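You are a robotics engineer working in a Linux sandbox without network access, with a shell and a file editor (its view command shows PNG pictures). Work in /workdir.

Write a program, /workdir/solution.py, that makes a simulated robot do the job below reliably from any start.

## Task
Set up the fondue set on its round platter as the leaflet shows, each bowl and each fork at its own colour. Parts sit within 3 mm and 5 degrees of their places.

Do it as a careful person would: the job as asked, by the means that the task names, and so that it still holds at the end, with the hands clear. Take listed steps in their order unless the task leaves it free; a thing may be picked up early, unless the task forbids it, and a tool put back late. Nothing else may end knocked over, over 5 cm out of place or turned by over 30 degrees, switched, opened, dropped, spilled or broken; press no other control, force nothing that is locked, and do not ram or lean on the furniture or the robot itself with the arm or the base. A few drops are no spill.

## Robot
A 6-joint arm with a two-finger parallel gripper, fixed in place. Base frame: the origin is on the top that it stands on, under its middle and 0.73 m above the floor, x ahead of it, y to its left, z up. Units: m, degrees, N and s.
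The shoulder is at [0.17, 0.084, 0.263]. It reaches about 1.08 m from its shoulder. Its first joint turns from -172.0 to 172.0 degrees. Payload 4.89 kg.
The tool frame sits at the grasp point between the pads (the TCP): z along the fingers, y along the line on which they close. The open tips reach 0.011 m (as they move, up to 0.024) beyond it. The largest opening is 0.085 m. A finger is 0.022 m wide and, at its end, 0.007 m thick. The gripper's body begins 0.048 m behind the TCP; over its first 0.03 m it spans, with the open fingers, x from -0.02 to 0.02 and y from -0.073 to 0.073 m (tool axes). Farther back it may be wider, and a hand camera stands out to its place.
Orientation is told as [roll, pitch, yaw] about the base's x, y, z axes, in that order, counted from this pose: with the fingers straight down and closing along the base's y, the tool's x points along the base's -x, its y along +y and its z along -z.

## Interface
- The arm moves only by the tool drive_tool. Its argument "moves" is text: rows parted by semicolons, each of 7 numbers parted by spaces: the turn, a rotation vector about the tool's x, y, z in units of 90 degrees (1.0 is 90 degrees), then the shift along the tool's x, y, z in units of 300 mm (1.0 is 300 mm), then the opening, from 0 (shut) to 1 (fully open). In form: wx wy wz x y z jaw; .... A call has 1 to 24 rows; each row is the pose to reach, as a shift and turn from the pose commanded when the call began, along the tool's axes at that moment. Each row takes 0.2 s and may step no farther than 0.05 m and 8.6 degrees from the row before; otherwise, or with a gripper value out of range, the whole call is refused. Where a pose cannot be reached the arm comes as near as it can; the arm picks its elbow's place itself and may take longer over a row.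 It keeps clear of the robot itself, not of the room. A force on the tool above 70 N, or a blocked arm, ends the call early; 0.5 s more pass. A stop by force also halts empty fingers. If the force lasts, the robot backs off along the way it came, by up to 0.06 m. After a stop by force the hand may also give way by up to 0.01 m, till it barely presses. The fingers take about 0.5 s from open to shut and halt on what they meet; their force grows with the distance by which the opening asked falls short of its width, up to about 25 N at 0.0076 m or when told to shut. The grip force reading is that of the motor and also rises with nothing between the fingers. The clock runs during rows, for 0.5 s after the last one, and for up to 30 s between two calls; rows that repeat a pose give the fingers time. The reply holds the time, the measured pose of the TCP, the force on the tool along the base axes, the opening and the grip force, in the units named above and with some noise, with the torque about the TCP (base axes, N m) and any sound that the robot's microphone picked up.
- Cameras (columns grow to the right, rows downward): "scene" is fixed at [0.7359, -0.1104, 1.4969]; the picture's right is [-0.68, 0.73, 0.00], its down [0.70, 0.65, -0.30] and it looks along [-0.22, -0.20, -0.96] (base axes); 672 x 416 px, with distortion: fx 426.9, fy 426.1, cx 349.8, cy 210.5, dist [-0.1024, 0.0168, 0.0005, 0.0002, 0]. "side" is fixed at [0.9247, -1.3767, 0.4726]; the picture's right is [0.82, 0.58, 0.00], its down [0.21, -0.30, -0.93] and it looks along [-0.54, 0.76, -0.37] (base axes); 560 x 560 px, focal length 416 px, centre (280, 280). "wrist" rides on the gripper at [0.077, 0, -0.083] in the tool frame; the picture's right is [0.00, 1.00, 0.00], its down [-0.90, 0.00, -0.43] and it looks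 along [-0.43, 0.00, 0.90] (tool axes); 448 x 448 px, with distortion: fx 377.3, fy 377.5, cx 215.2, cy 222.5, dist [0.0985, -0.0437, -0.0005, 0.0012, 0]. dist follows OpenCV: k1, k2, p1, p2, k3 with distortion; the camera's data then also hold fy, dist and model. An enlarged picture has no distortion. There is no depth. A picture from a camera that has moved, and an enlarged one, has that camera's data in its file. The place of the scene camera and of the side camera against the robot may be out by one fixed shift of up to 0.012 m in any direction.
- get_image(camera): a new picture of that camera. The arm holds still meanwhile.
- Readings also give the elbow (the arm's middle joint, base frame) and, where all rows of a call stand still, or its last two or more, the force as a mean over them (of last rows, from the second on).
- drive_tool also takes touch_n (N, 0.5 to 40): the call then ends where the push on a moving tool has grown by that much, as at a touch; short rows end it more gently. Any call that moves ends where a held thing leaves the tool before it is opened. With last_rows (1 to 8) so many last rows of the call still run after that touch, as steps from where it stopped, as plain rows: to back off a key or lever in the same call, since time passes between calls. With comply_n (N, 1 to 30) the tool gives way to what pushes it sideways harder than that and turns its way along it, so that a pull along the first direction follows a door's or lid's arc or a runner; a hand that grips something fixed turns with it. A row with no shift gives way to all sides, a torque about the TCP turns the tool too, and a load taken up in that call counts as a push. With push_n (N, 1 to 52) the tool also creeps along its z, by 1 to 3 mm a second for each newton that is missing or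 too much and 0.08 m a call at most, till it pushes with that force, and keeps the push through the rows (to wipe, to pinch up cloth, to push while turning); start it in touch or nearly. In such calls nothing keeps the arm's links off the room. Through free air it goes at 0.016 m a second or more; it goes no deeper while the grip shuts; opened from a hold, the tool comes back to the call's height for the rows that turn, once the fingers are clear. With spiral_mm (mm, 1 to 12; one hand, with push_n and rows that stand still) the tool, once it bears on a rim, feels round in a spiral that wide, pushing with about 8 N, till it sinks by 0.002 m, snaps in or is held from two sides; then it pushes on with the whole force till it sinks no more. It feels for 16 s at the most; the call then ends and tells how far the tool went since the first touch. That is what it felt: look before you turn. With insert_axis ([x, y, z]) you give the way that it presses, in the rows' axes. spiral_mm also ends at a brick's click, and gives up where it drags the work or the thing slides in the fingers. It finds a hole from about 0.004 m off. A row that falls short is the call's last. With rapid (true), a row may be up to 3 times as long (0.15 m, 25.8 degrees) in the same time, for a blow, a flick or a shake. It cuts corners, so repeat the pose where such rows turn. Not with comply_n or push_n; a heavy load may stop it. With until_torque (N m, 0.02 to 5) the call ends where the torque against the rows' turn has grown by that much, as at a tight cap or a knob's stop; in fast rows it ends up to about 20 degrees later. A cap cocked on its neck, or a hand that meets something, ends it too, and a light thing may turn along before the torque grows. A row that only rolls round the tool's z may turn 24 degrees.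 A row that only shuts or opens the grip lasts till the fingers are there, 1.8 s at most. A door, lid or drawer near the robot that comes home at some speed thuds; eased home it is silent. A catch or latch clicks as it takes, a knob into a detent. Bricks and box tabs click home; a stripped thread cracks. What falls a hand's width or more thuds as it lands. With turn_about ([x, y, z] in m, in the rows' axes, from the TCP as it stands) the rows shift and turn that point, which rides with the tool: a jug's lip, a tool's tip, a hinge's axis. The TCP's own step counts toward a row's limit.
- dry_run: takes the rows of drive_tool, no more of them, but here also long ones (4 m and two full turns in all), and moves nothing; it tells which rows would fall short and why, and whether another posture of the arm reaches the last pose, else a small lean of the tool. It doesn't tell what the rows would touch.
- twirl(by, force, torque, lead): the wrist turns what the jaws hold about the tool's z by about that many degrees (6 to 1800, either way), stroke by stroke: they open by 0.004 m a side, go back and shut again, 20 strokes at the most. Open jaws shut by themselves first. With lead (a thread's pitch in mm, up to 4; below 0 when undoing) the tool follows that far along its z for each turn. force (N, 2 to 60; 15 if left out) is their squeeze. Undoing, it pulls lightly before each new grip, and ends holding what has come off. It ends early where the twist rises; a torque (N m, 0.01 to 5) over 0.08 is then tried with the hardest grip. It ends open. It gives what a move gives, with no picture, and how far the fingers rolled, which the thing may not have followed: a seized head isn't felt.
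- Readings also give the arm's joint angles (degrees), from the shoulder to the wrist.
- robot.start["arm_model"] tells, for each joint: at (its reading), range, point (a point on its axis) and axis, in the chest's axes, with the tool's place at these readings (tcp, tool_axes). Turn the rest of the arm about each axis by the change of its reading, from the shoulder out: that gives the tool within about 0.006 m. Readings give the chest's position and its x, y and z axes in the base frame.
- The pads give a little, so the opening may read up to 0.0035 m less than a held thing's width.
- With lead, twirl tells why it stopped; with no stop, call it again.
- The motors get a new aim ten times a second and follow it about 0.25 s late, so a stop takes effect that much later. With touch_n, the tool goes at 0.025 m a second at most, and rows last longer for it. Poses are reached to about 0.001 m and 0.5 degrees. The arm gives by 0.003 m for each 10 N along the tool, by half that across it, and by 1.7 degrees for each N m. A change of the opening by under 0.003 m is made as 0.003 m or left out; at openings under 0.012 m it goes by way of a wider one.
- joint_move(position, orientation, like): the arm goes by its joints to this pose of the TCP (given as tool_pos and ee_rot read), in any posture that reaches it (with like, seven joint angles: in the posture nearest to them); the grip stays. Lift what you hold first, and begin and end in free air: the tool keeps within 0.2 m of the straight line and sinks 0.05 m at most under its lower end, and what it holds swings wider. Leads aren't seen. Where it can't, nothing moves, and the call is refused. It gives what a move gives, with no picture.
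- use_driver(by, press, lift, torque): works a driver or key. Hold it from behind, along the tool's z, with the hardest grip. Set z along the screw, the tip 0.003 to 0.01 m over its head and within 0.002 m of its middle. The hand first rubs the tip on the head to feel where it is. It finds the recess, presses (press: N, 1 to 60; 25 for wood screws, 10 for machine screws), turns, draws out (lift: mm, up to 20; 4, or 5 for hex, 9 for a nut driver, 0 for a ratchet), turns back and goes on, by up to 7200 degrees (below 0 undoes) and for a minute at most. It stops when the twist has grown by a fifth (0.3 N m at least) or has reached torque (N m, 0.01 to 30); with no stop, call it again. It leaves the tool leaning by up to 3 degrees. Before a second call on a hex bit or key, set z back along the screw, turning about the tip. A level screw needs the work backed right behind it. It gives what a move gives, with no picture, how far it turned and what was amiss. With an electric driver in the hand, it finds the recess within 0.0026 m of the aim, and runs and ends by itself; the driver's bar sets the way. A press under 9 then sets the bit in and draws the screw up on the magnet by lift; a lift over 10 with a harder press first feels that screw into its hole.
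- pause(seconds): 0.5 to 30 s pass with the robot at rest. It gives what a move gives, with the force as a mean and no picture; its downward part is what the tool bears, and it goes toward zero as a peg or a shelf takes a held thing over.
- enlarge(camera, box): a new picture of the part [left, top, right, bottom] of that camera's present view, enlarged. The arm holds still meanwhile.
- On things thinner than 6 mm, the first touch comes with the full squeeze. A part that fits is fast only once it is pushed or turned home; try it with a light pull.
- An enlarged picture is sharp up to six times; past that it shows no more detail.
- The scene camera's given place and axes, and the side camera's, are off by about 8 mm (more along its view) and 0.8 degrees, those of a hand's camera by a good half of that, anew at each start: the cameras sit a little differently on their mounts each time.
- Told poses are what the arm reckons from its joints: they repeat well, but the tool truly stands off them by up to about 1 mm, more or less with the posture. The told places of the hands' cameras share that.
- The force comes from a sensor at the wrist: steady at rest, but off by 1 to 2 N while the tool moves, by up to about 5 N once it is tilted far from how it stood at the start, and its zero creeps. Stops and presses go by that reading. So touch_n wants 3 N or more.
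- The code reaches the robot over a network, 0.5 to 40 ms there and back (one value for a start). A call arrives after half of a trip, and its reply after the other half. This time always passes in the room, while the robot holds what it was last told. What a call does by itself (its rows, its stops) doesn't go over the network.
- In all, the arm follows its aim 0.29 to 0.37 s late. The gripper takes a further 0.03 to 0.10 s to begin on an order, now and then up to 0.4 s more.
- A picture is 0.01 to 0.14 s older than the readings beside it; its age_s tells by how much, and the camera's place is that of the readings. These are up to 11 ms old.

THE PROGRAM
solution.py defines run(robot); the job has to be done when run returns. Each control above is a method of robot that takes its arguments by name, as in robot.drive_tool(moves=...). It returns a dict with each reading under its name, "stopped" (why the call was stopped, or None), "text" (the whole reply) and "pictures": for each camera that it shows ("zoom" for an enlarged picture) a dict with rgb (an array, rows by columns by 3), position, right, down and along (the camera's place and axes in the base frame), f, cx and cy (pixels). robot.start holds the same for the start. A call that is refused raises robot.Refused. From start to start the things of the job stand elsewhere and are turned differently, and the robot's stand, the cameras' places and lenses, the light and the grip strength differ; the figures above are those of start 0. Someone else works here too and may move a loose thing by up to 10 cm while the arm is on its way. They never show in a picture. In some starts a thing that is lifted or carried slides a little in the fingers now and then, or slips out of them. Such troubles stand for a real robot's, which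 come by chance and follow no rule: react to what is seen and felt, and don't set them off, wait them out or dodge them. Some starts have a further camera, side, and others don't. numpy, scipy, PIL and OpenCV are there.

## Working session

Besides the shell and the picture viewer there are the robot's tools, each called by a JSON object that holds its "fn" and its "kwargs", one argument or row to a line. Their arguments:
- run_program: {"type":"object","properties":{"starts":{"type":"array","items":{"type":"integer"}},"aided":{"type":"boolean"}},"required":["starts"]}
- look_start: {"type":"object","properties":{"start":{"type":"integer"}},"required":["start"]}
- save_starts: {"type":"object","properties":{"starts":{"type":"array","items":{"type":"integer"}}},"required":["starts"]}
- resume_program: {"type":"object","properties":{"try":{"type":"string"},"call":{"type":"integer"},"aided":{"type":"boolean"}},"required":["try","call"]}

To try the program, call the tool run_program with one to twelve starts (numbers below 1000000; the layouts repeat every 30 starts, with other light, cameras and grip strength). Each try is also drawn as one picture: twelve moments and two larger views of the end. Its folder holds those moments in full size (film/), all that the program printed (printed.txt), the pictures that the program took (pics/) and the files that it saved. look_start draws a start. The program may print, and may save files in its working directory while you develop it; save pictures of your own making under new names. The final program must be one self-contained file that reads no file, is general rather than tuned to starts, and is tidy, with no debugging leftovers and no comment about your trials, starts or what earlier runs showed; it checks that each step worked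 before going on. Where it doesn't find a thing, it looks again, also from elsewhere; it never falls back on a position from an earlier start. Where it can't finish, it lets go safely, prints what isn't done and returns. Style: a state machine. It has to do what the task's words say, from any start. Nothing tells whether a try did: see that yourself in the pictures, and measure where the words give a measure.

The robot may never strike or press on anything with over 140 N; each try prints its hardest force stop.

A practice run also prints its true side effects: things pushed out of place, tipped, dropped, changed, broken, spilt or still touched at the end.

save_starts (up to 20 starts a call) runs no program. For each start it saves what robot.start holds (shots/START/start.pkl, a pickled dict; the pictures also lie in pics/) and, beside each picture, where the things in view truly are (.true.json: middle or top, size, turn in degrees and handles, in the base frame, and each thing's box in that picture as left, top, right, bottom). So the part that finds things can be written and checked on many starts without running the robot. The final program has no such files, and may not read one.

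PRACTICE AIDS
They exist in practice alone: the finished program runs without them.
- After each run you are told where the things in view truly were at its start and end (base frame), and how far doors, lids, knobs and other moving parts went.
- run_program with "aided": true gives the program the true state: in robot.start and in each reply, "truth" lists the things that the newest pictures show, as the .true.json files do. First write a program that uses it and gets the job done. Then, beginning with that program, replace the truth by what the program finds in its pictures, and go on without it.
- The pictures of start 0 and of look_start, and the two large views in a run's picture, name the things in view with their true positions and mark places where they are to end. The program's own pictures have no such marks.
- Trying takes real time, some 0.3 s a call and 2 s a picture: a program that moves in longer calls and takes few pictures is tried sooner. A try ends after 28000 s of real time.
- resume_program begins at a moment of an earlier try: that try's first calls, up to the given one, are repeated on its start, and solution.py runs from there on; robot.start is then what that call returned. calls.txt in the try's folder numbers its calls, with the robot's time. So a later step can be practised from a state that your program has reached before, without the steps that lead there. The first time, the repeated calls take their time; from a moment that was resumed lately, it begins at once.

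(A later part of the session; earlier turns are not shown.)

```bash
cd /workdir && cat src/h_task.py
```

```text
# ------------------------------------------------------------------ moving among the things and looking at them

class Worker:
    """The arm and its camera, with what they know of the table and of the part in the hand."""

    def __init__(self, robot):
        self.robot, self.arm, self.scene = robot, Arm(robot), Scene()
        self.camera = Camera(inverse(self.arm.pose) @ told_pose(robot.start["pictures"]["wrist"]))
        self.part = None
        self.in_hand = None
        self.held_gap = 0.0

    def picture(self):
        view = View(self.robot.get_image(camera="wrist")["pictures"]["wrist"], self.arm.gap, self.camera)
        self.arm.correct_aim()
        if self.in_hand is not None:
            self.part.pose = view.tool @ self.in_hand
        return view

    def close_up(self, view, point):
        middle = np.clip(view.project(point), 40, np.array(view.rgb.shape[1::-1]) - 40).astype(int)
        box = [int(value) for value in (*(middle - 40), *(middle + 40))]
        return View(self.robot.enlarge(camera="wrist", box=box)["pictures"]["zoom"], self.arm.gap, self.camera)

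    @property
    def load(self):
        return None if self.in_hand is None else (self.part.kind, self.in_hand)

    @property
    def limit(self):
        """How far ahead the hand may stray: a held part is kept well over the table."""
        return self.scene.table_edge - 0.075 if self.load else np.inf

    def space(self):
        return self.scene.space(self.part) if self.load else self.scene.space()

    def way_to(self, pose):
        return find_way(self.space(), self.arm.aim, pose, self.arm.gap, self.load, self.limit)

    def travel(self, pose):
        way = self.way_to(pose)
        if way is None:
            raise Setback("there is no free way")
        self.arm.move(*way)

    def way_to_viewpoint(self, target, distance, yaw, pitch):
        """The way to a new place as near the wished viewpoint as there is room, or None.

        With a part in the hand, the pitch is kept and the camera looks over the part.
        """
        def cost(change):
            return abs(change[0]) / 40 + abs(change[1]) / 20 + abs(change[2] - 1) / 0.15

        arm, space = self.arm, self.space()
        leans, above = ([0], 0.3) if self.load else (range(-45, 31, 15), 0.0)
        changes = sorted(itertools.product(range(-180, 180, 20), leans, (1, 0.85, 1.15, 0.7, 1.4)), key=cost)
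        poses = (self.camera.viewpoint(target, distance * factor, yaw + turn, pitch + lean, above)
                 for turn, lean, factor in changes)
        poses = (pose for pose in poses if norm((pose - arm.aim)[:3, 3]) > 0.03 and pose[0, 3] < self.limit
                 and space.room([pose], arm.gap, self.load) > 0.016)
        return next(filter(None, map(self.way_to, itertools.islice(poses, 4))), None)

    def look(self, target, distance, yaws, pitch=25):
        """Pictures of the target, one for each yaw that there is room for."""
        views = []
        for yaw in yaws:
            if way := self.way_to_viewpoint(target, distance, yaw, pitch):
                self.arm.move(*way)
                views.append(self.picture())
        if not views:
            raise Setback("there is no place to look from")
        return views

    def look_from_two_sides(self, thing, distance):
        if thing.kind == "fork":
            return self.look(thing.top, 0.2, azimuth(thing.position) + np.array([90, -90]), 0)
        return self.look(thing.middle, distance, azimuth(thing.position) + np.array([-45, 20]), 10)

    def confirm(self, thing, views):
        if not self.scene.follow(thing, views):
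            thing.in_doubt = True
            raise Setback(f"the {thing.name} is not where it was seen")

    def watch(self, part, views):
        """Takes one more picture of the part; the pictures since it last moved place a large part together."""
        before = part.middle
        views = [*views, self.picture()]
        self.confirm(part, views[-1:])
        if part.kind not in LARGE or norm(part.middle - before) > 0.006:
            return views[-1:]
        self.confirm(part, views)
        return views

    def shut_fingers(self):
        self.arm.set_opening(0)
        self.held_gap = self.arm.gap
        if abs(self.held_gap - GRIPS[self.part.kind][0]) > 0.0045:
            raise Setback(f"the fingers did not shut on the {self.part.name} as they should")

    def is_holding(self):
        return self.in_hand is not None and abs(self.arm.gap - self.held_gap) < 0.004

    def measure_hold(self, view):
        if self.part.kind == "fork":
            return self.scene.fork_in_hand(self.part, view, self.close_up(view, apply(self.part.pose, 0.012 * UP)))
        return self.scene.in_hand(self.part, view)

    def check_hold(self, needed=0.25):
        """Measures how the part sits in the fingers now; returns the picture taken for it."""
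        part = self.part
        if not self.is_holding():
            raise Setback(f"the {part.name} has left the fingers")
        view = self.picture()
        pose, rating = self.measure_hold(view)
        if rating < max(needed, 0.45):
            part.pose = self.scene.search_hand(part, view)
            other, other_rating = self.measure_hold(view)
            pose, rating = (other, other_rating) if other_rating > rating + 0.08 else (pose, rating)
        if rating < needed:
            raise Setback(f"the {part.name} does not show in the fingers as expected")
        part.pose, self.in_hand = pose, inverse(view.tool) @ pose
        return [view]

    def rise(self, height):
        pose = shifted(self.arm.aim, height * UP)
        if posture(pose) is not None:
            self.arm.move(pose, step=height / 3)

    def withdraw(self):
        """Draws the hand back from whatever it is at."""
        self.rise(0.012)
        space = self.scene.space(self.part)
        ends = [backed_off(self.arm.aim, 0.06), shifted(self.arm.aim, 0.06 * UP), self.arm.aim]
        self.arm.move(max(ends, key=lambda pose: min(space.room([pose], self.arm.gap), 0.01)), step=0.02)


# ------------------------------------------------------------------ the job

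# The shoulder swings through the place of the forks. Their rack has to be drawn at least so far ahead
# for the arm to work at the platter, to reach out to the large parts, and to stretch out fully.
RACK_STOPS = (0.295, 0.38, 0.41)
HOOK_LEAN = 65.0
# A fork set down in the middle of its tube falls aslant. Set flat against the wall, it stays upright.
AT_WALL = frame((0, 0.0036, 0))
MOST_TRIES, MOST_STRAIGHTENINGS, MOST_SETBACKS = 7, 4, 40

State = enum.Enum("State", "FIND_RACK FIND_PLATTER CALIBRATE SURVEY CHOOSE PULL_RACK APPROACH GRASP LIFT CARRY "
                           "LOWER INSERT RELEASE CHECK TURN_POT STRAIGHTEN RECOVER RETURN_RACK FINISH DONE")


class Job(Worker):
    """The state machine: each state is the method of its name and returns the next state."""

    def __init__(self, robot):
        super().__init__(robot)
        self.rack_views, self.platter_views, self.part_views = [], [], []
        self.grip = self.turn = self.spot = self.origin = None
        self.rack_goal, self.pulled = RACK_STOPS[0], 0.0
        self.setbacks = self.setbacks_in_hold = self.straightenings = 0
        self.inspected = self.given_up = False

    def run(self):
        state = State.FIND_RACK
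        while state is not State.DONE:
            state = self.step(state)

    def step(self, state):
        try:
            return getattr(self, state.name.lower())()
        except (Setback, self.robot.Refused, np.linalg.LinAlgError, cv2.error) as setback:
            print(f"{state.name}: {setback}")
            self.setbacks += 1
            self.given_up |= self.setbacks > MOST_SETBACKS
            return State.RECOVER if self.setbacks <= MOST_SETBACKS + 4 else State.FINISH

    def give_up(self, reason):
        print(f"Giving up: {reason}")
        self.given_up, self.setbacks = True, max(self.setbacks, MOST_SETBACKS)
        return State.RETURN_RACK

    @property
    def tray(self):
        return apply(self.scene.rack.pose, (0.13, 0, 0))

    @property
    def goal(self):
        return self.scene.goal(self.part) if self.spot is None else self.spot

    @property
    def set_pose(self):
        return self.goal @ spun(self.turn)

    def setting_pose(self):
        """The tool pose that puts the part, as last seen in the fingers, on its goal."""
        return self.set_pose @ inverse(self.part.pose) @ self.arm.aim

    def errors(self, part):
        """How far the part, or a fork's cap, is from its place: sideways, in height, in lean and in turn."""
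        goal, point = self.scene.goal(part), top_of if part.kind == "fork" else middle_of
        offset = point(part.kind, part.pose) - point(part.kind, goal)
        turn = wrap(yaw_of(part.pose) - yaw_of(goal), SYMMETRY[part.kind]) if part.kind in ("stand", "pot") else 0.0
        return np.array([norm(offset[:2]), abs(offset[2]), tilt_of(part.pose), abs(turn)])

    def sits_well(self, part, leeway):
        """Whether the part is in its place; leeway goes from 0 (strict) to 1 (only just)."""
        if part.kind == "fork":
            strict, loose = [0.0042, 0.005, 2.5, 1], [0.011, 0.005, 4.5, 1]
        else:
            strict, loose = [0.002, 0.003, 3.0, 1.2], [0.003, 0.0035, 4.5, 3.0]
        return (self.errors(part) < np.add(strict, np.clip(leeway, 0, 1) * np.subtract(loose, strict))).all()

    # -------------------------------------------------------------- getting to know the table

    def find_rack(self):
        """Looks over the table, from one place after another, till the forks' rack shows."""
        scene = self.scene
        self.arm.shift(max(0.35 - self.arm.aim[2, 3], 0) * UP, step=0.04)
        for target in np.array([(0.36, -0.12, 0), (0.36, 0.15, 0), (0.55, -0.1, 0), (0.42, -0.25, 0), (0.2, 0.35, 0)]):
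            views = self.look(target, 0.6, [0])
            if scene.search(scene.rack, views, target, 0.3, LIKELY):
                scene.search_rack(views)
                views += self.look(self.tray, 0.48, [-40, 10])
                if scene.follow(scene.rack, views[1:], (0.012,)) or scene.follow(scene.rack, views[-1:], (0.012,)):
                    self.rack_views = views
                    return State.FIND_PLATTER
        scene.rack.pose = None
        return self.give_up("the forks' rack was not found")

    def find_platter(self):
        """Looks around the rack till the platter shows."""
        for bearing, yaw in ((-95, -70), (-95, -20), (-60, -40), (95, 60), (0, 0), (-115, -70)):
            target = self.tray + polar(0.33, bearing)
            self.platter_views = self.look(target, 0.6, [yaw], 5)
            if self.scene.search(self.scene.platter, self.platter_views, target, 0.3):
                return State.CALIBRATE
        return self.give_up("the platter was not found")

    def calibrate(self):
        """Learns the camera's errors from several pictures of the platter, and finds the leaflet."""
        scene, views = self.scene, self.platter_views
        for distance, yaw, pitch in ((0.45, -90, 0), (0.35, -150, -10), (0.33, -30, 25), (0.3, 10, 45), (0.5, 180, -5)):
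            views += self.look(scene.platter.position + 0.05 * UP, distance, [yaw], pitch)
        scene.calibrate(self.camera, views)
        if min(scene.rate(scene.platter, scene.platter.pose, [view])[0] for view in views[1:]) < SURE:
            self.camera.error, scene.platter.pose = np.zeros(6), None
            raise Setback("the pictures of the platter do not agree")
        for bearing in (180, -130, 130):
            if scene.search_leaflet(views):
                break
            views += self.look(scene.platter.position + polar(0.15, bearing), 0.55, [bearing], 0)
        scene.search_edge(views)
        for view in self.rack_views:
            view.maps.clear()
        scene.follow(scene.rack, self.rack_views, (0.012,))
        scene.search_rack(self.rack_views)
        self.search_parts(self.rack_views[1:], self.tray, 0.25)
        return State.SURVEY

    def search_parts(self, views, centre, span):
        """Looks in the pictures for everything that is in doubt, the plainly coloured things first."""
        scene = self.scene
        for thing in sorted(scene.things, key=lambda thing: thing.name in ("burner", "white bowl")):
            if not thing.in_doubt:
                continue
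            if thing.pose is None:
                scene.search(thing, views, centre, span)
            elif scene.is_in_sight(thing, views) and scene.follow(thing, views, (0.005, 0.012)):
                self.review(thing)
            elif thing.looks and norm((thing.position - centre)[:2]) < span + 0.1 * thing.looks:
                if scene.search(thing, views, centre, span):
                    self.review(thing)

    def review(self, thing):
        """Asks for a second look, from elsewhere, at a part that was set and seems to have left its place."""
        is_amiss = thing.is_set and not (self.bears_a_part(thing) or self.sits_well(thing, 1))
        thing.objections = thing.objections + 1 if is_amiss else 0
        if thing.objections == 1:
            thing.in_doubt, thing.looks = True, 1

    def bears_a_part(self, thing):
        above = dict(burner="top", top="stand", stand="pot", pot="ring").get(thing.kind)
        return thing not in self.scene.parts or any(part.placed for part in self.scene.of_kind(above))

    def survey(self):
        """Looks for the first thing in doubt: where it was, then farther around, then all over the table."""
        scene = self.scene
        thing = next((thing for thing in scene.things if thing.in_doubt), None)
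        if thing is None:
            return State.CHOOSE
        middle = scene.platter.position
        beyond = azimuth(middle - self.tray)
        places = [(place, 0.5, 0.27) for place in (
            middle + polar(0.35, beyond + 10), self.tray, middle + polar(0.35, beyond + 45),
            middle + polar(0.35, beyond - 25), middle, middle + polar(0.25, beyond + 100), self.tray,
            middle + polar(0.45, beyond + 10))]
        if thing.pose is not None:
            last = self.tray if thing is scene.rack else thing.position * [1, 1, 0]
            size = 0.45 if thing.kind in ("platter", "rack", "pot", "fork") else 0.33
            places = [(last + thing.middle[2] * UP, size, 0.13), (last, 0.45, 0.2)] + places
        if thing.placed and thing.looks >= 2:
            thing.in_doubt = False
            return State.SURVEY
        if thing.looks >= len(places):
            return self.give_up(f"the {thing.name} was not found")
        target, distance, span = places[thing.looks]
        yaw = azimuth(target) + (-10, 50, -70)[thing.looks % 3]
        for other in scene.things:
            other.looks += other is thing or other.pose is None
        self.search_parts(self.look(target, distance, [yaw - 30, yaw + 30], 15), target, span)
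        return State.SURVEY

    def doubt(self, point, distance):
< truncated lines 315-397 >
...       radius = SOLIDS[part.kind][0][2]
            if not part.placed and 0 < x < TRAY[1] + self.pull_needed() + radius + 0.01 and abs(y) < TRAY[3] + radius:
                found.append(part)
        return found

    # -------------------------------------------------------------- making room for the shoulder

    def at_rack(self, ahead, height):
        return self.scene.rack.pose @ hand_pose((ahead, 0, height), 0, HOOK_LEAN)

    def pull_rack(self):
        """Hooks the finger tips over the rack, between the forks, and draws it ahead with its tray."""
        arm, rack = self.arm, self.scene.rack
        self.travel(self.at_rack(0.10, 0.14))
        arm.set_opening(0.052)
        self.confirm(rack, [self.picture()])
        arm.move(self.at_rack(0.05, 0.094), rest=0)
        if arm.feel(self.at_rack(-0.014, 0.094), 6, 0.005):
            raise Setback("the fingers met something above the rack")
        if not arm.feel(self.at_rack(-0.014, 0.07)) or abs(arm.aim[2, 3] - 0.081) > 0.006:
            raise Setback("the fingers did not come down on the rack")
        distance, ahead = self.pull_needed() + 0.003, rack.pose[:3, 0]
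        arm.shift((distance + 0.008) * ahead, step=0.004)
        self.pulled += distance
        self.scene.put(rack, shifted(rack.pose, distance * ahead))
        arm.shift(0.012 * UP, step=0.01)
        arm.shift(0.09 * ahead + 0.02 * UP)
        self.doubt(self.tray, 0.22)
        return State.SURVEY

    def return_rack(self):
        """Pushes the rack and its tray back to where they stood."""
        arm, rack = self.arm, self.scene.rack
        self.part = self.grip = None
        if self.pulled < 0.015:
            return State.FINISH
        views = self.look(self.tray, 0.4, [0])
        if not (self.scene.follow(rack, views) or self.scene.search(rack, views, rack.position, 0.15, LIKELY)):
            raise Setback("the rack does not show")
        before, back = rack.position.copy(), -rack.pose[:3, 0]
        self.travel(self.at_rack(0.09, 0.10))
        arm.set_opening(0.07)
        arm.move(self.at_rack(0.055, 0.05), step=0.02, rest=0)
        arm.feel(self.at_rack(0.02, 0.05))
        start = arm.aim[:3, 3]
        arm.feel(shifted(arm.aim, (self.pulled + 0.002) * back), 20, 0.005)
        self.scene.put(rack, shifted(rack.pose, arm.aim[:3, 3] - start))
        arm.shift(-0.05 * back + 0.03 * UP)
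        self.scene.follow(rack, self.look(self.tray, 0.4, [0]), (0.012,))
        self.pulled -= (rack.position - before) @ back
        if self.pulled > 0.03:
            raise Setback("the rack did not go all the way back")
        return State.FINISH

    # -------------------------------------------------------------- setting one part

    def approach(self):
        """Brings the open fingers over the part, following it if it has moved."""
        part, scene = self.part, self.scene
        opening, views = GRIPS[part.kind][1], []
        if part.kind in LARGE:
            views = self.look_from_two_sides(part, 0.36)
            self.confirm(part, views)
        for _ in range(3):
            self.grip = choose_grip(scene.space(part), part, self.goal, self.arm.aim)[1]
            if self.grip is None:
                raise Setback(f"there is no room to take hold of the {part.name}")
            planned = part.pose @ self.grip
            self.travel(backed_off(planned, APPROACH))
            self.arm.set_opening(opening)
            views = self.part_views = self.watch(part, views)
            pose = part.pose @ self.grip
            if norm((pose - planned)[:3, 3]) < 0.008 and room_to_work(scene.space(part), pose, opening, 0.07) > -0.001:
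                return State.GRASP
        raise Setback(f"the {part.name} keeps showing somewhere else")

    def grasp(self):
        """Goes in by touch and shuts the fingers on the part."""
        part, arm = self.part, self.arm
        pose = part.pose @ self.grip
        arm.move(backed_off(pose, 0.04), step=0.02, rest=0)
        if arm.feel(pose, 5, 0.005):
            raise Setback(f"the fingers met something on their way to the {part.name}")
        view = self.picture() if part.kind == "fork" else self.watch(part, self.part_views)[-1]
        if norm((part.pose @ self.grip - pose)[:3, 3]) > 0.004:
            raise Setback(f"the {part.name} is not between the fingers")
        self.shut_fingers()
        self.origin, self.setbacks_in_hold = part.pose, 0
        self.in_hand, part.is_set, self.inspected = inverse(view.tool) @ part.pose, False, False
        return State.LIFT

    def lift(self):
        """Lifts the part clear and makes sure that it has come along."""
        self.arm.shift((0.075 if self.part.kind == "fork" else 0.045) * UP, step=0.015)
        self.check_hold()
        return State.CARRY

    def has_platter_stayed(self, views):
        """Follows the platter, unless the held part hides it."""
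        scene = self.scene
        return not scene.is_in_sight(scene.platter, views) or scene.follow(scene.platter, views, (0.0025, 0.008))

    def look_back_at_platter(self):
        """Finds the platter from a place where the held part does not hide it; tells whether it has stayed."""
        scene, before, across = self.scene, self.scene.platter.position, self.arm.aim[:3, 0]
        views = self.look(before + 0.05 * UP, 0.45, [azimuth(-across)], np.degrees(np.arcsin(across[2])))
        if not (scene.follow(scene.platter, views) or scene.search(scene.platter, views, before, 0.13, LIKELY)):
            raise Setback("the platter does not show")
        return norm(scene.platter.position - before) < 0.005

    def carry(self):
        """Brings the part over its goal and makes sure that the goal is still there."""
        part, scene, has_stayed = self.part, self.scene, False
        self.check_hold()
        for _ in range(4):
            self.turn = choose_release(scene.space(part), part.kind, self.in_hand, self.goal, self.arm.aim)[1]
            if self.turn is None and self.spot is None:
                self.spot = self.origin
                return State.CARRY
            self.turn = self.turn or 0
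            self.travel(shifted(self.setting_pose(), 0.08 * UP))
            views = self.check_hold()
            if self.spot is not None or (
                    (has_stayed or scene.is_in_sight(scene.platter, views)) and self.has_platter_stayed(views)):
                return State.INSERT if part.kind == "fork" else State.LOWER
            has_stayed = self.look_back_at_platter()
        raise Setback("the platter keeps showing somewhere else")

    def line_up(self, height):
        """Brings the held part to the height over its goal; tells whether the goal has stayed where it was."""
        for _ in range(4):
            self.arm.move(shifted(self.setting_pose(), height * UP), step=0.02)
            is_fork_at_tube = self.part.kind == "fork" and self.spot is None
            views = self.check_hold(SURE) if is_fork_at_tube else self.check_hold()
            if self.spot is None and not self.has_platter_stayed(views):
                return False
            if norm(shifted(self.setting_pose(), height * UP)[:3, 3] - self.arm.aim[:3, 3]) < 0.003:
                break
        return True

    def lower(self):
        """Sets the part down by touch, and tries again if it stops too high or aside."""
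        arm, part = self.arm, self.part
        for allowed in (0.003, 0.009, 0.009):
            if not self.line_up(0.016):
                arm.shift(0.06 * UP)
                return State.CARRY
            target = self.setting_pose()
            arm.move(shifted(target, 0.013 * UP), rest=1)
            touched = arm.feel(shifted(target, -0.012 * UP))
            views = self.check_hold()
            if self.spot is not None and touched:
                return State.RELEASE
            stayed = self.has_platter_stayed(views)
            sideways, high = self.errors(part)[:2]
            if touched and stayed and sideways < 0.004 and high < allowed:
                return State.RELEASE
            arm.shift(0.016 * UP, step=0.008)
            self.check_hold()
        raise Setback(f"the {part.name} does not go down into its place")

    def insert(self):
        """Feeds the fork into its tube, or back into its slot."""
        arm = self.arm
        for aside in (0, 0, 0.0015, -0.0015):
            if not self.line_up(0.067):
                arm.shift(0.04 * UP)
                return State.CARRY
            self.grip, self.straightenings = inverse(self.part.pose) @ arm.aim, 0
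            target = self.set_pose @ frame((0, aside, 0)) @ self.grip
            arm.move(shifted(target, 0.066 * UP), rest=1)
            arm.feel(shifted(target, 0.004 * UP))
            if arm.aim[2, 3] < target[2, 3] + 0.008 and self.stand_fork():
                return State.RELEASE
            arm.shift((target[2, 3] + 0.067 - arm.aim[2, 3]) * UP, step=0.01)
            self.check_hold()
        raise Setback(f"the {self.part.name} does not go into its tube")

    def stand_fork(self):
        """Brings the fork to the wall of its tube and lowers it; tells whether it met the floor."""
        arm = self.arm
        target = self.set_pose @ (AT_WALL if self.spot is None else frame()) @ self.grip
        arm.move(shifted(target, (arm.aim[2, 3] - target[2, 3]) * UP), step=0.002, turn=1)
        return arm.feel(shifted(arm.aim, -0.012 * UP), step=0.0015)

    def release(self):
        """Lets go and backs off."""
        if self.spot is None or self.part.kind == "fork":
            self.part.pose = self.set_pose
        self.arm.set_opening(GRIPS[self.part.kind][1])
        self.in_hand = None
        self.arm.move(backed_off(self.arm.aim, APPROACH), step=0.02)
        return State.CHECK

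    def is_plainly_well(self, views):
        part, scene = self.part, self.scene
        if part.kind in (*LARGE, "fork") or not scene.follow(part, views):
            return False
        return self.spot is not None or (scene.follow(scene.platter, views) and self.sits_well(part, 0))

    def check(self):
        """Looks at the part from where the hand is, and from two more places unless all is plainly well."""
        part, set_at = self.part, self.part.pose
        views = [] if part.kind in (*LARGE, "fork") else [self.picture()]
        if not self.is_plainly_well(views):
            part.pose = set_at
            views += self.look_from_two_sides(part, 0.3)
            if self.spot is None:
                self.confirm(self.scene.platter, views)
            self.confirm(part, views)
        if self.given_up:
            return State.RETURN_RACK
        if self.spot is not None:
            return State.CHOOSE
        if part.kind == "fork" and self.straightenings < MOST_STRAIGHTENINGS and not self.sits_well(part, 0):
            return State.STRAIGHTEN if self.errors(part)[0] < 0.02 else State.CHOOSE
        part.is_set, part.objections = self.sits_well(part, (part.tries - 1 - (part.kind == "fork")) / 3), 0
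        if part.kind == "pot" and not part.placed and (self.errors(part) < [0.002, 0.003, 3, 8]).all():
            return State.TURN_POT
        return State.CHOOSE

    def straighten(self):
        """Takes a fork that leans in its tube or slot by the cap and stands it up again."""
        arm, pose = self.arm, self.part.pose @ self.grip
        self.straightenings += 1
        self.travel(backed_off(pose, APPROACH))
        arm.set_opening(GRIPS["fork"][1])
        if arm.feel(pose, 5, 0.005):
            raise Setback(f"the fingers met something on their way to the {self.part.name}")
        self.shut_fingers()
        arm.shift(0.004 * UP, step=0.002)
        self.stand_fork()
        return State.RELEASE

    def turn_pot(self):
        """Shuts the fingers about the place where the handle should be, which turns the pot on its stand."""
        arm, opening = self.arm, 0.066
        self.part.tries += 1
        grip = hand_pose(apply(POT_HANDLE, 0.06 * UP) + 0.012 * UP, 180)
        self.travel(backed_off(self.goal @ grip, APPROACH))
        arm.set_opening(opening)
        self.confirm(self.scene.platter, [self.picture()])
        if arm.feel(self.goal @ grip, 5, 0.005):
            raise Setback("the fingers met something on their way to the pot's handle")
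        arm.set_opening(0.021)
        arm.set_opening(opening)
        arm.move(backed_off(arm.aim, APPROACH), step=0.02)
        self.part.pose = self.set_pose
        return State.CHECK

    # -------------------------------------------------------------- after a setback, and at the end

    def recover(self):
        """Gets the hand clear, then goes on with what it still holds or looks at the things again."""
        arm, part, scene = self.arm, self.part, self.scene
        arm.move()
        if self.is_holding():
            self.setbacks_in_hold += 1
            if self.setbacks_in_hold < 6 and self.setbacks < MOST_SETBACKS + 2:
                if self.setbacks_in_hold >= (3 if part.kind == "fork" else 2) or self.given_up:
                    self.spot = self.origin
                    part.failed_grips.append((self.origin @ self.grip)[:3, :3])
                self.rise(0.03)
                return State.CARRY
            arm.feel(shifted(arm.aim, -arm.aim[2, 3] * UP))
        if self.in_hand is not None:
            below = middle_of(part.kind, arm.pose @ self.in_hand) * [1, 1, 0]
            part.pose = spun(yaw_of(arm.pose @ self.in_hand), below + scene.level_under(below) * UP)
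            self.in_hand = None
        elif self.grip is not None:
            part.failed_grips.append((part.pose @ self.grip)[:3, :3])
        self.grip = None
        if part:
            part.in_doubt = True
            arm.set_opening(GRIPS[part.kind][1])
        self.withdraw()
        if scene.rack.pose is None or not self.rack_views:
            return State.FINISH if self.given_up else State.FIND_RACK
        if scene.platter.pose is None or len(self.platter_views) < 6:
            return State.FINISH if self.given_up else State.FIND_PLATTER
        self.doubt(arm.aim[:3, 3], 0.2)
        return State.RETURN_RACK if self.given_up else State.SURVEY

    def finish(self):
        """Lets go of what is still held, clears the hand and tells what is not done."""
        try:
            if self.in_hand is not None:
                self.arm.feel(shifted(self.arm.aim, -self.arm.aim[2, 3] * UP))
                self.arm.set_opening(GRIPS[self.part.kind][1])
            self.withdraw()
        except (Setback, self.robot.Refused) as setback:
            print(f"The hand could not be drawn back: {setback}")
        undone = [f"the {part.name} is not in its place" for part in self.scene.parts if not part.placed]
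        if self.pulled > 0.03:
            undone.append("the forks' rack is not back where it stood")
        print("Not done: " + "; ".join(undone) if undone else "The fondue set is set up.")
        return State.DONE


def run(robot):
    Job(robot).run()
```

```bash
cd /workdir && ls runs | tail -15; ls runs/042_start199; ls runs/042_start199/pics | wc -l; ls runs/042_start199/pics | tail -8; cat runs/042_start199/printed.txt; tail -5 runs/042_start199/calls.txt; ls dev; cat tmp/reg.py
```

```text
041_start190
041_start191
041_start192
042_start191
042_start193
042_start194
042_start195
042_start196
042_start197
042_start198
042_start199
042_start200
042_start201
042_start202
042_start203
calls.txt
film
film.png
pics
printed.txt
solution.py
464
649_wrist.json
649_wrist.png
651_wrist.json
651_wrist.png
654_wrist.json
654_wrist.png
663_wrist.json
663_wrist.png
GRASP: the burner is not where it was seen
The fondue set is set up.
612 968.5 s drive_tool
613 970.9 s drive_tool
614 970.9 s get_image
615 972.7 s drive_tool
616 974.4 s drive_tool
build.py
bundle.py
data.py
endtruth.py
exp_fork.py
exp_nudge.py
exp_shift.py
exp_wall.py
explib.py
fit.py
forkend.py
forkeval.py
forkset.py
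m_plat.py
measure.py
mkexp.py
mont.py
phys.py
prof.py
resume.py
spy.py
sub.py
summ.py
trace.py
exec(open('dev/data.py').read())
import os
A=[]
for run in sorted(sum((glob.glob(f'runs/{a}_*') for a in sys.argv[1:]),[])):
    L=pickle.load(open(run+'/log.pkl','rb')); T={}
    for t,r in L:
        for q in r.get('truth',[]): T[q['name']]=q
    del L
    states=pickle.load(open(run+'/states.pkl','rb')); last={}; yaws=[]
    for a,b in zip(states,states[1:]):
        if a[1]!='CHECK': continue
        d0,d=pickle.loads(a[2]),pickle.loads(b[2])
        if not d['part'].endswith('fork') or d['job']['spot'] is not None: continue
        f0=[t for t in d0['things'] if t['name']==d['part']][0]; f=[t for t in d['things'] if t['name']==d['part']][0]
        P=d['things'][0]['pose']; yaws.append(yaw_of(P)); g=P@frame(polar(TUBE_CIRCLE,TUBE_ANGLE[f['colour']],PLATTER_TOP))
        last[f['colour']]=(f0['pose'][:3,:3],f0['pose'][:3,:3].T@(top_of('fork',f['pose'])-top_of('fork',g))*1e3)
    if not yaws: continue
    pp=spun(np.median(yaws),np.array(T['fondue platter']['centre'])*[1,1,0])
    for c,(R,cap) in last.items():
        q=T.get(f'{c} fondue fork')
        if q and q['tilt']<3:
            o=R.T@((np.array(q['centre'])-apply(pp,polar(TUBE_CIRCLE,TUBE_ANGLE[c])))*1e3); A.append([cap[1],cap[0],o[1],o[0]])
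A=np.array(A); np.save('tmp/reg.npy',A)
for lo,hi in [(-3,2),(2,3),(3,3.4),(3.4,3.8),(3.8,4.2),(4.2,4.5),(4.5,4.9),(4.9,7)]:
    B=A[(A[:,0]>=lo)&(A[:,0]<hi)]
    if len(B): print(lo,hi,len(B),'cap %.2f mid %.2f +- %.2f sd %.2f | lat sd %.2f'%(B[:,0].mean(),B[:,2].mean(),B[:,2].std()/np.sqrt(len(B)),B[:,2].std(),B[:,3].std()))
```

```bash
cd /workdir && cat src/f_vision.py
```

```text
# ------------------------------------------------------------------ pictures and fitting shapes to them

# Ranges of hue (degrees), saturation and brightness.
COLOURS = dict(red=(-22, 11, 0.4, 1, 0.04, 2), yellow=(39, 68, 0.48, 1, 0.04, 2), green=(80, 170, 0.22, 1, 0.04, 2),
               blue=(195, 245, 0.28, 1, 0.04, 2), purple=(252, 320, 0.25, 1, 0.04, 2), white=(0, 360, 0, 0.22, 0.18, 2),
               brass=(33, 62, 0.3, 1, 0.04, 2), iron=(0, 360, 0, 0.25, 0, 0.55), steel=(0, 360, 0, 0.27, 0, 2),
               wood=(5, 28, 0.3, 1, 0.04, 2), paper=(0, 360, 0, 0.17, 0.4, 2), table=(20, 90, 0.11, 0.44, 0.38, 2))
EDGE_CONTRAST = 5.0


def told_pose(picture):
    u, _, v = np.linalg.svd(np.array([picture["right"], picture["down"], picture["along"]]).T)
    return frame(picture["position"], u @ v)


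def edge_tensor(rgb):
    """Products of the colour gradients; in deep shade, where the grain is strong, they are taken more coarsely."""
    tones = 16 * np.sqrt(rgb.astype(np.float32) + 4)
    fine, coarse = (cv2.GaussianBlur(tones, (0, 0), size) for size in (0.7, 1.6))
    brightest = cv2.blur(cv2.dilate(coarse.max(2), np.ones((9, 9))), (9, 9))
    shade = np.clip((135 - brightest) / 35, 0, 1)[..., None]
    gx, gy = (((1 - shade) * cv2.Scharr(fine, -1, *order) + 3 * shade * cv2.Scharr(coarse, -1, *order)) / 32
              for order in ((1, 0), (0, 1)))
    return np.dstack([(gx * gx).sum(2), (gx * gy).sum(2), (gy * gy).sum(2)])


class Camera:
    """The wrist camera: its told place on the tool, that place's error, and the gains that undo its colour cast."""

    def __init__(self, mount):
        self.mount, self.error, self.balance = mount, np.zeros(6), np.ones(3)

    def viewpoint(self, target, distance, yaw, pitch, above=0.0):
        """The tool pose from which the target is in the middle of the picture, or so many focal lengths above."""
        pose = hand_pose((0, 0, 0), yaw, pitch)
        return shifted(pose, target - apply(pose @ self.mount, distance * unit([0, -above, 1])))


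class View:
    """One undistorted picture of the wrist camera, with the fingers masked out."""

    def __init__(self, picture, gap, camera):
        self.camera, self.told = camera, told_pose(picture)
        self.tool = self.told @ inverse(camera.mount)
        f, cx, cy = picture["f"], picture["cx"] - 0.5, picture["cy"] - 0.5
        self.matrix = np.array([[f, 0, cx], [0, picture.get("fy", f), cy], [0, 0, 1]])
        self.rgb = np.ascontiguousarray(picture["rgb"])
        self.free = np.full(self.rgb.shape[:2], 255, np.uint8)
        if "dist" in picture:
            maps = cv2.initUndistortRectifyMap(self.matrix, np.array(picture["dist"], float), None, self.matrix,
                                               self.rgb.shape[1::-1], cv2.CV_32FC1)
            self.rgb = cv2.remap(self.rgb, *maps, cv2.INTER_CUBIC, borderMode=cv2.BORDER_REPLICATE)
            self.free = cv2.remap(self.free, *maps, cv2.INTER_NEAREST)
        for low, high in zip(*(corners[:3] for corners in hand_boxes(gap))):
            for side in (1, -1):
                corners = np.array(list(itertools.product(*zip(low, high)))) * [1, side, 1]
                corners[:, 1] = side * np.maximum(side * corners[:, 1], gap / 2)
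                pixels = self.project(apply(self.tool, corners))
                cv2.fillConvexPoly(self.free, cv2.convexHull(pixels.clip(-9000, 9000).astype(np.int32)), 0)
        self.free = cv2.erode(self.free, np.ones((5, 5), np.uint8), borderValue=0)
        self.tensor = edge_tensor(self.rgb)
        self.maps = {}

    @property
    def pose(self):
        return self.told @ nudged(self.camera.error)

    def project(self, points):
        rays = apply(inverse(self.pose), points) @ self.matrix.T
        return rays[..., :2] / np.maximum(rays[..., 2:], 1e-3)

    def scale(self, point):
        """Pixels to the metre at a point."""
        return self.matrix[0, 0] / norm(point - self.pose[:3, 3])

    @staticmethod
    def sample(image, pixels):
        flat = np.ascontiguousarray(pixels.reshape(len(pixels), -1, 2), np.float32)
        return cv2.remap(image, flat, None, cv2.INTER_LINEAR).reshape(pixels.shape[:-1] + image.shape[2:])

    def sight(self, points, others=()):
        """The points' pixels, and which of them neither the fingers nor other things hide."""
        pixels, eye = self.project(points), self.pose[:3, 3]
        seen = self.sample(self.free, pixels) == 255
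        middle = points.mean(0)
        size = norm(points - middle, axis=1).max()
        for kind, place in others:
            if seen.any() and line_distance(place[None, :3, 3], eye, middle)[0] < size + EXTENT[kind]:
                back = inverse(place)
                seen &= ~hidden(SOLIDS[kind], apply(back, eye), apply(back, points))
        return pixels, seen

    def edges(self, shape, pose, others=()):
        """The shape's edge points that are in sight, with their pixels and normals, and their share."""
        eye = self.pose[:3, 3]
        points, directions, shown = shape.edges(apply(inverse(pose), eye))
        points, directions = apply(pose, points[shown]), directions[shown] @ pose[:3, :3].T
        pixels, seen = self.sight(points, others)
        run = self.project(points + 1e-4 * directions / norm(directions, axis=1)[:, None]) - pixels
        normals = run[:, ::-1] * [1, -1] / (norm(run, axis=1)[:, None] + 1e-12)
        return points[seen], pixels[seen], normals[seen], seen.mean()

    def across(self, pixels, normals, offsets):
        """Steepness across each edge at the offsets, and how clearly an edge runs that way there."""
        xx, xy, yy = np.moveaxis(self.sample(self.tensor, pixels[:, None] + offsets[:, None] * normals[:, None]), 2, 0)
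        nx, ny = normals[:, :1], normals[:, 1:]
        power, total = np.maximum(xx * nx * nx + 2 * xy * nx * ny + yy * ny * ny, 0), xx + yy + 1e-6
        return np.sqrt(power), (power / total) ** 6 * total / (total + EDGE_CONTRAST ** 2)

    def colour(self, name):
        if name not in self.maps:
            balanced = (cv2.blur(self.rgb, (3, 3)) * self.camera.balance / 255).astype(np.float32)
            hue, saturation, value = cv2.split(cv2.cvtColor(balanced, cv2.COLOR_RGB2HSV))
            start, end, least, most, darkest, brightest = COLOURS[name]
            inside = ((hue - start) % 360 <= end - start) & (least <= saturation) & (saturation <= most)
            inside &= (darkest <= value) & (value <= brightest)
            is_plain = (self.free > 0) & (inside | (value > 0.06))
            self.maps[name] = np.where(is_plain, 255 * inside, 90).astype(np.uint8)
        return self.maps[name]

    def edge_map(self, sector, slack):
        """How clearly an edge faces one of twelve ways, within so many pixels of each pixel."""
        if (sector, slack) not in self.maps:
            xx, xy, yy = np.moveaxis(self.tensor, 2, 0)
            nx, ny, _ = polar(1, 15 * sector)
            total = xx + yy + 1e-6
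            facing = (xx * nx * nx + 2 * xy * nx * ny + yy * ny * ny) / total
            clear = facing ** 8 * total / (total + 2 * EDGE_CONTRAST ** 2)
            near = cv2.dilate(clear.astype(np.float32), np.ones((2 * slack + 1,) * 2))
            near = 0.7 * cv2.blur(near, (2 * slack + 1,) * 2) + 0.3 * near
            self.maps[sector, slack] = np.where(self.free, 255 * near, 80).astype(np.uint8)
        return self.maps[sector, slack]


def hidden(solids, eye, points):
    """Which points one of the cylinders hides from the eye."""
    blocked = np.zeros(len(points), bool)
    for start, end, radius in solids:
        length, axis = norm(end - start), unit(end - start)
        rays, offset = points - eye, eye - start
        rise = rays @ axis + 1e-12
        ends = np.sort([-(offset @ axis) / rise, (length - offset @ axis) / rise], 0).clip(0, 0.99)
        flat, base = rays - np.outer(rise, axis), offset - (offset @ axis) * axis
        share = np.clip(-(flat @ base) / ((flat * flat).sum(1) + 1e-12), *ends)
        blocked |= (ends[1] > ends[0]) & (norm(base + share[:, None] * flat, axis=1) < radius + 0.001)
    return blocked


def match(shape, pose, views, others=()):
    """How well the edges in sight are borne out (0 to 1), and how much of the shape is in sight."""
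    clear, share = [np.zeros(0)], 0.0
    for view in views:
        _, pixels, normals, seen = view.edges(shape, pose, others)
        share = max(share, seen)
        if len(pixels):
            slack = max(0.6, 0.0004 * view.scale(pose[:3, 3]))
            clear.append(view.across(pixels, normals, np.array([-slack, 0, slack]))[1].max(1))
    clear = np.concatenate(clear)
    return clear.sum() / (len(clear) + 3), share


def edge_gaps(view, shape, pose, reach, others):
    """Edge points, how far the picture's edges lie from them, their weights and their sensitivity."""
    points, pixels, normals, _ = view.edges(shape, pose, others)
    if not len(points):
        return np.zeros((0, 3)), np.zeros(0), np.zeros(0), np.zeros((0, 3))
    scale = view.scale(points.mean(0))
    width = max(reach * scale, 0.9)
    step = max(0.5, width / 6)
    offsets = step * np.arange(-np.ceil(2.2 * width / step), np.ceil(2.2 * width / step) + 1)
    steep, clear = view.across(pixels, normals, offsets)
    window = np.exp(-0.5 * (offsets / width) ** 2)
    if reach > 0.001:
        pull = clear ** 2 * window
        gaps, weights = pull @ offsets / (pull.sum(1) + 1e-6), pull.max(1)
    else:
        peaks = (steep[:, 1:-1] >= steep[:, :-2]) & (steep[:, 1:-1] > steep[:, 2:])
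        merit = peaks * (clear * np.sqrt(steep) * window)[:, 1:-1]
        row, best = np.arange(len(points)), merit.argmax(1) + 1
        before, at, after = steep[row, best - 1], steep[row, best], steep[row, best + 1]
        summit = 0.5 * (before - after) / np.minimum(before - 2 * at + after, -1e-6)
        gaps = offsets[best] + step * np.clip(summit, -1, 1)
        weights = (merit.max(1) > 0) * clear[row, best] / (1 + (gaps / width) ** 2) ** 2
    local = apply(inverse(view.pose), points)
    slope = np.c_[normals, -(normals * local[:, :2]).sum(1) / local[:, 2]] * (view.matrix[0, 0] / local[:, 2:])
    return points, gaps, weights / (0.5 + 0.0008 * scale) ** 2, slope @ view.pose[:3, :3].T


def nudged(change):
    return frame(change[:3], rotation(np.degrees(change[3:])))


def fit(shape, pose, views, spread, reach=0.004, others=(), about=None, camera=None):
    """Moves the shape onto the pictures' edges.

    spread tells how far it may be off: three shifts and three turns, in the frame about.
    With a camera, the camera's place on its mount is fitted too.
    """
    about = frame(pose[:3, 3]) if about is None else about
    pivot = about[:3, 3]
    basis = np.kron(np.eye(2), about[:3, :3]) * np.r_[spread[:3], np.radians(spread[3:])]
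    mount = np.r_[[0.006] * 3, np.radians([0.6] * 3)] * (camera is not None)
    start, amount = shifted(pose, -pivot), np.zeros(12)
    if camera:
        amount[6:] = camera.error / mount
    stages = [r for r in (0.012, 0.008, 0.005, 0.0035, 0.0025, 0.0017, 0.0012) if r <= reach]
    for stage in sorted(stages * 2, reverse=True) + [0.001, 0.0007, 0.0005, 0.0005]:
        normal, side = np.eye(12), -amount
        for view in views:
            points, gaps, weights, slope = edge_gaps(view, shape, pose, stage, others)
            eye, arms = view.pose, points - pivot - basis[:3] @ amount[:6]
            rows = np.c_[np.c_[slope, np.cross(arms, slope)] @ basis,
                         -np.c_[slope @ eye[:3, :3], np.cross(points - eye[:3, 3], slope) @ eye[:3, :3]] * mount]
            normal += rows.T @ (rows * weights[:, None])
            side = side + rows.T @ (gaps * weights) * (1.6 if stage > 0.001 else 1.0)
        amount += np.linalg.solve(normal, side)
        pose = shifted(nudged(basis @ amount[:6]) @ start, pivot)
        if camera:
            camera.error = mount * amount[6:]
    return pose


def colour_share(shape, own_colour, pose, views, others=()):
    """How many of the shape's patches in sight have their colour (0 to 1)."""
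    shares = [0.5]
    for view in views:
        for colour, points in shape.patches:
            pixels, seen = view.sight(apply(pose, points), others)
            shares += list(view.sample(view.colour(colour or own_colour), pixels)[seen] / 255)
    return np.mean(shares)


def sweep(shape, own_colour, guesses, views, span, step):
    """Slides each guessed pose over a square of the table; returns the best places, best first."""
    count = 2 * int(span / step) + 1
    grid = np.array([[step, 0, -step * (count // 2)], [0, step, -step * (count // 2)], [0, 0, 0]])
    found = []
    for guess, view in itertools.product(guesses, views):
        eye = view.pose
        points, directions, shown = shape.edges(apply(inverse(guess), eye[:3, 3]))
        chosen = np.flatnonzero(shown)[::int(shown.sum() / 60) + 1]
        points, directions = apply(guess, points[chosen]), directions[chosen] @ guess[:3, :3].T
        run = view.project(points + 1e-4 * directions) - view.project(points)
        sectors = np.round(np.degrees(np.arctan2(-run[:, 0], run[:, 1])) / 15).astype(int) % 12
        slack = int(np.clip(0.8 * step * view.scale(guess[:3, 3]), 1, 6))
        edges = [(view.edge_map(sector, slack), point) for sector, point in zip(sectors, points)]
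        colours = [(view.colour(colour or own_colour), point) for colour, points in shape.patches
                   for point in apply(guess, points)]
        lens, score = view.matrix @ eye[:3, :3].T, 1.0
        for layers, floor in ((edges, 0.0), (colours, 0.3)):
            total = np.zeros((count, count), np.float32)
            for image, point in layers:
                total += cv2.warpPerspective(image, lens @ (grid + np.outer(point - eye[:3, 3], UP)), (count, count),
                                             borderValue=50, flags=cv2.INTER_NEAREST | cv2.WARP_INVERSE_MAP)
            score = score * (floor + (1 - floor) * total / (255 * len(layers) + 1))
        for _ in range(4):
            row, column = np.unravel_index(score.argmax(), score.shape)
            found.append((score[row, column], shifted(guess, grid @ [column, row, 1])))
            cv2.circle(score, (int(column), int(row)), 5, 0, -1)
    return [pose for _, pose in sorted(found, key=lambda entry: -entry[0])]
```

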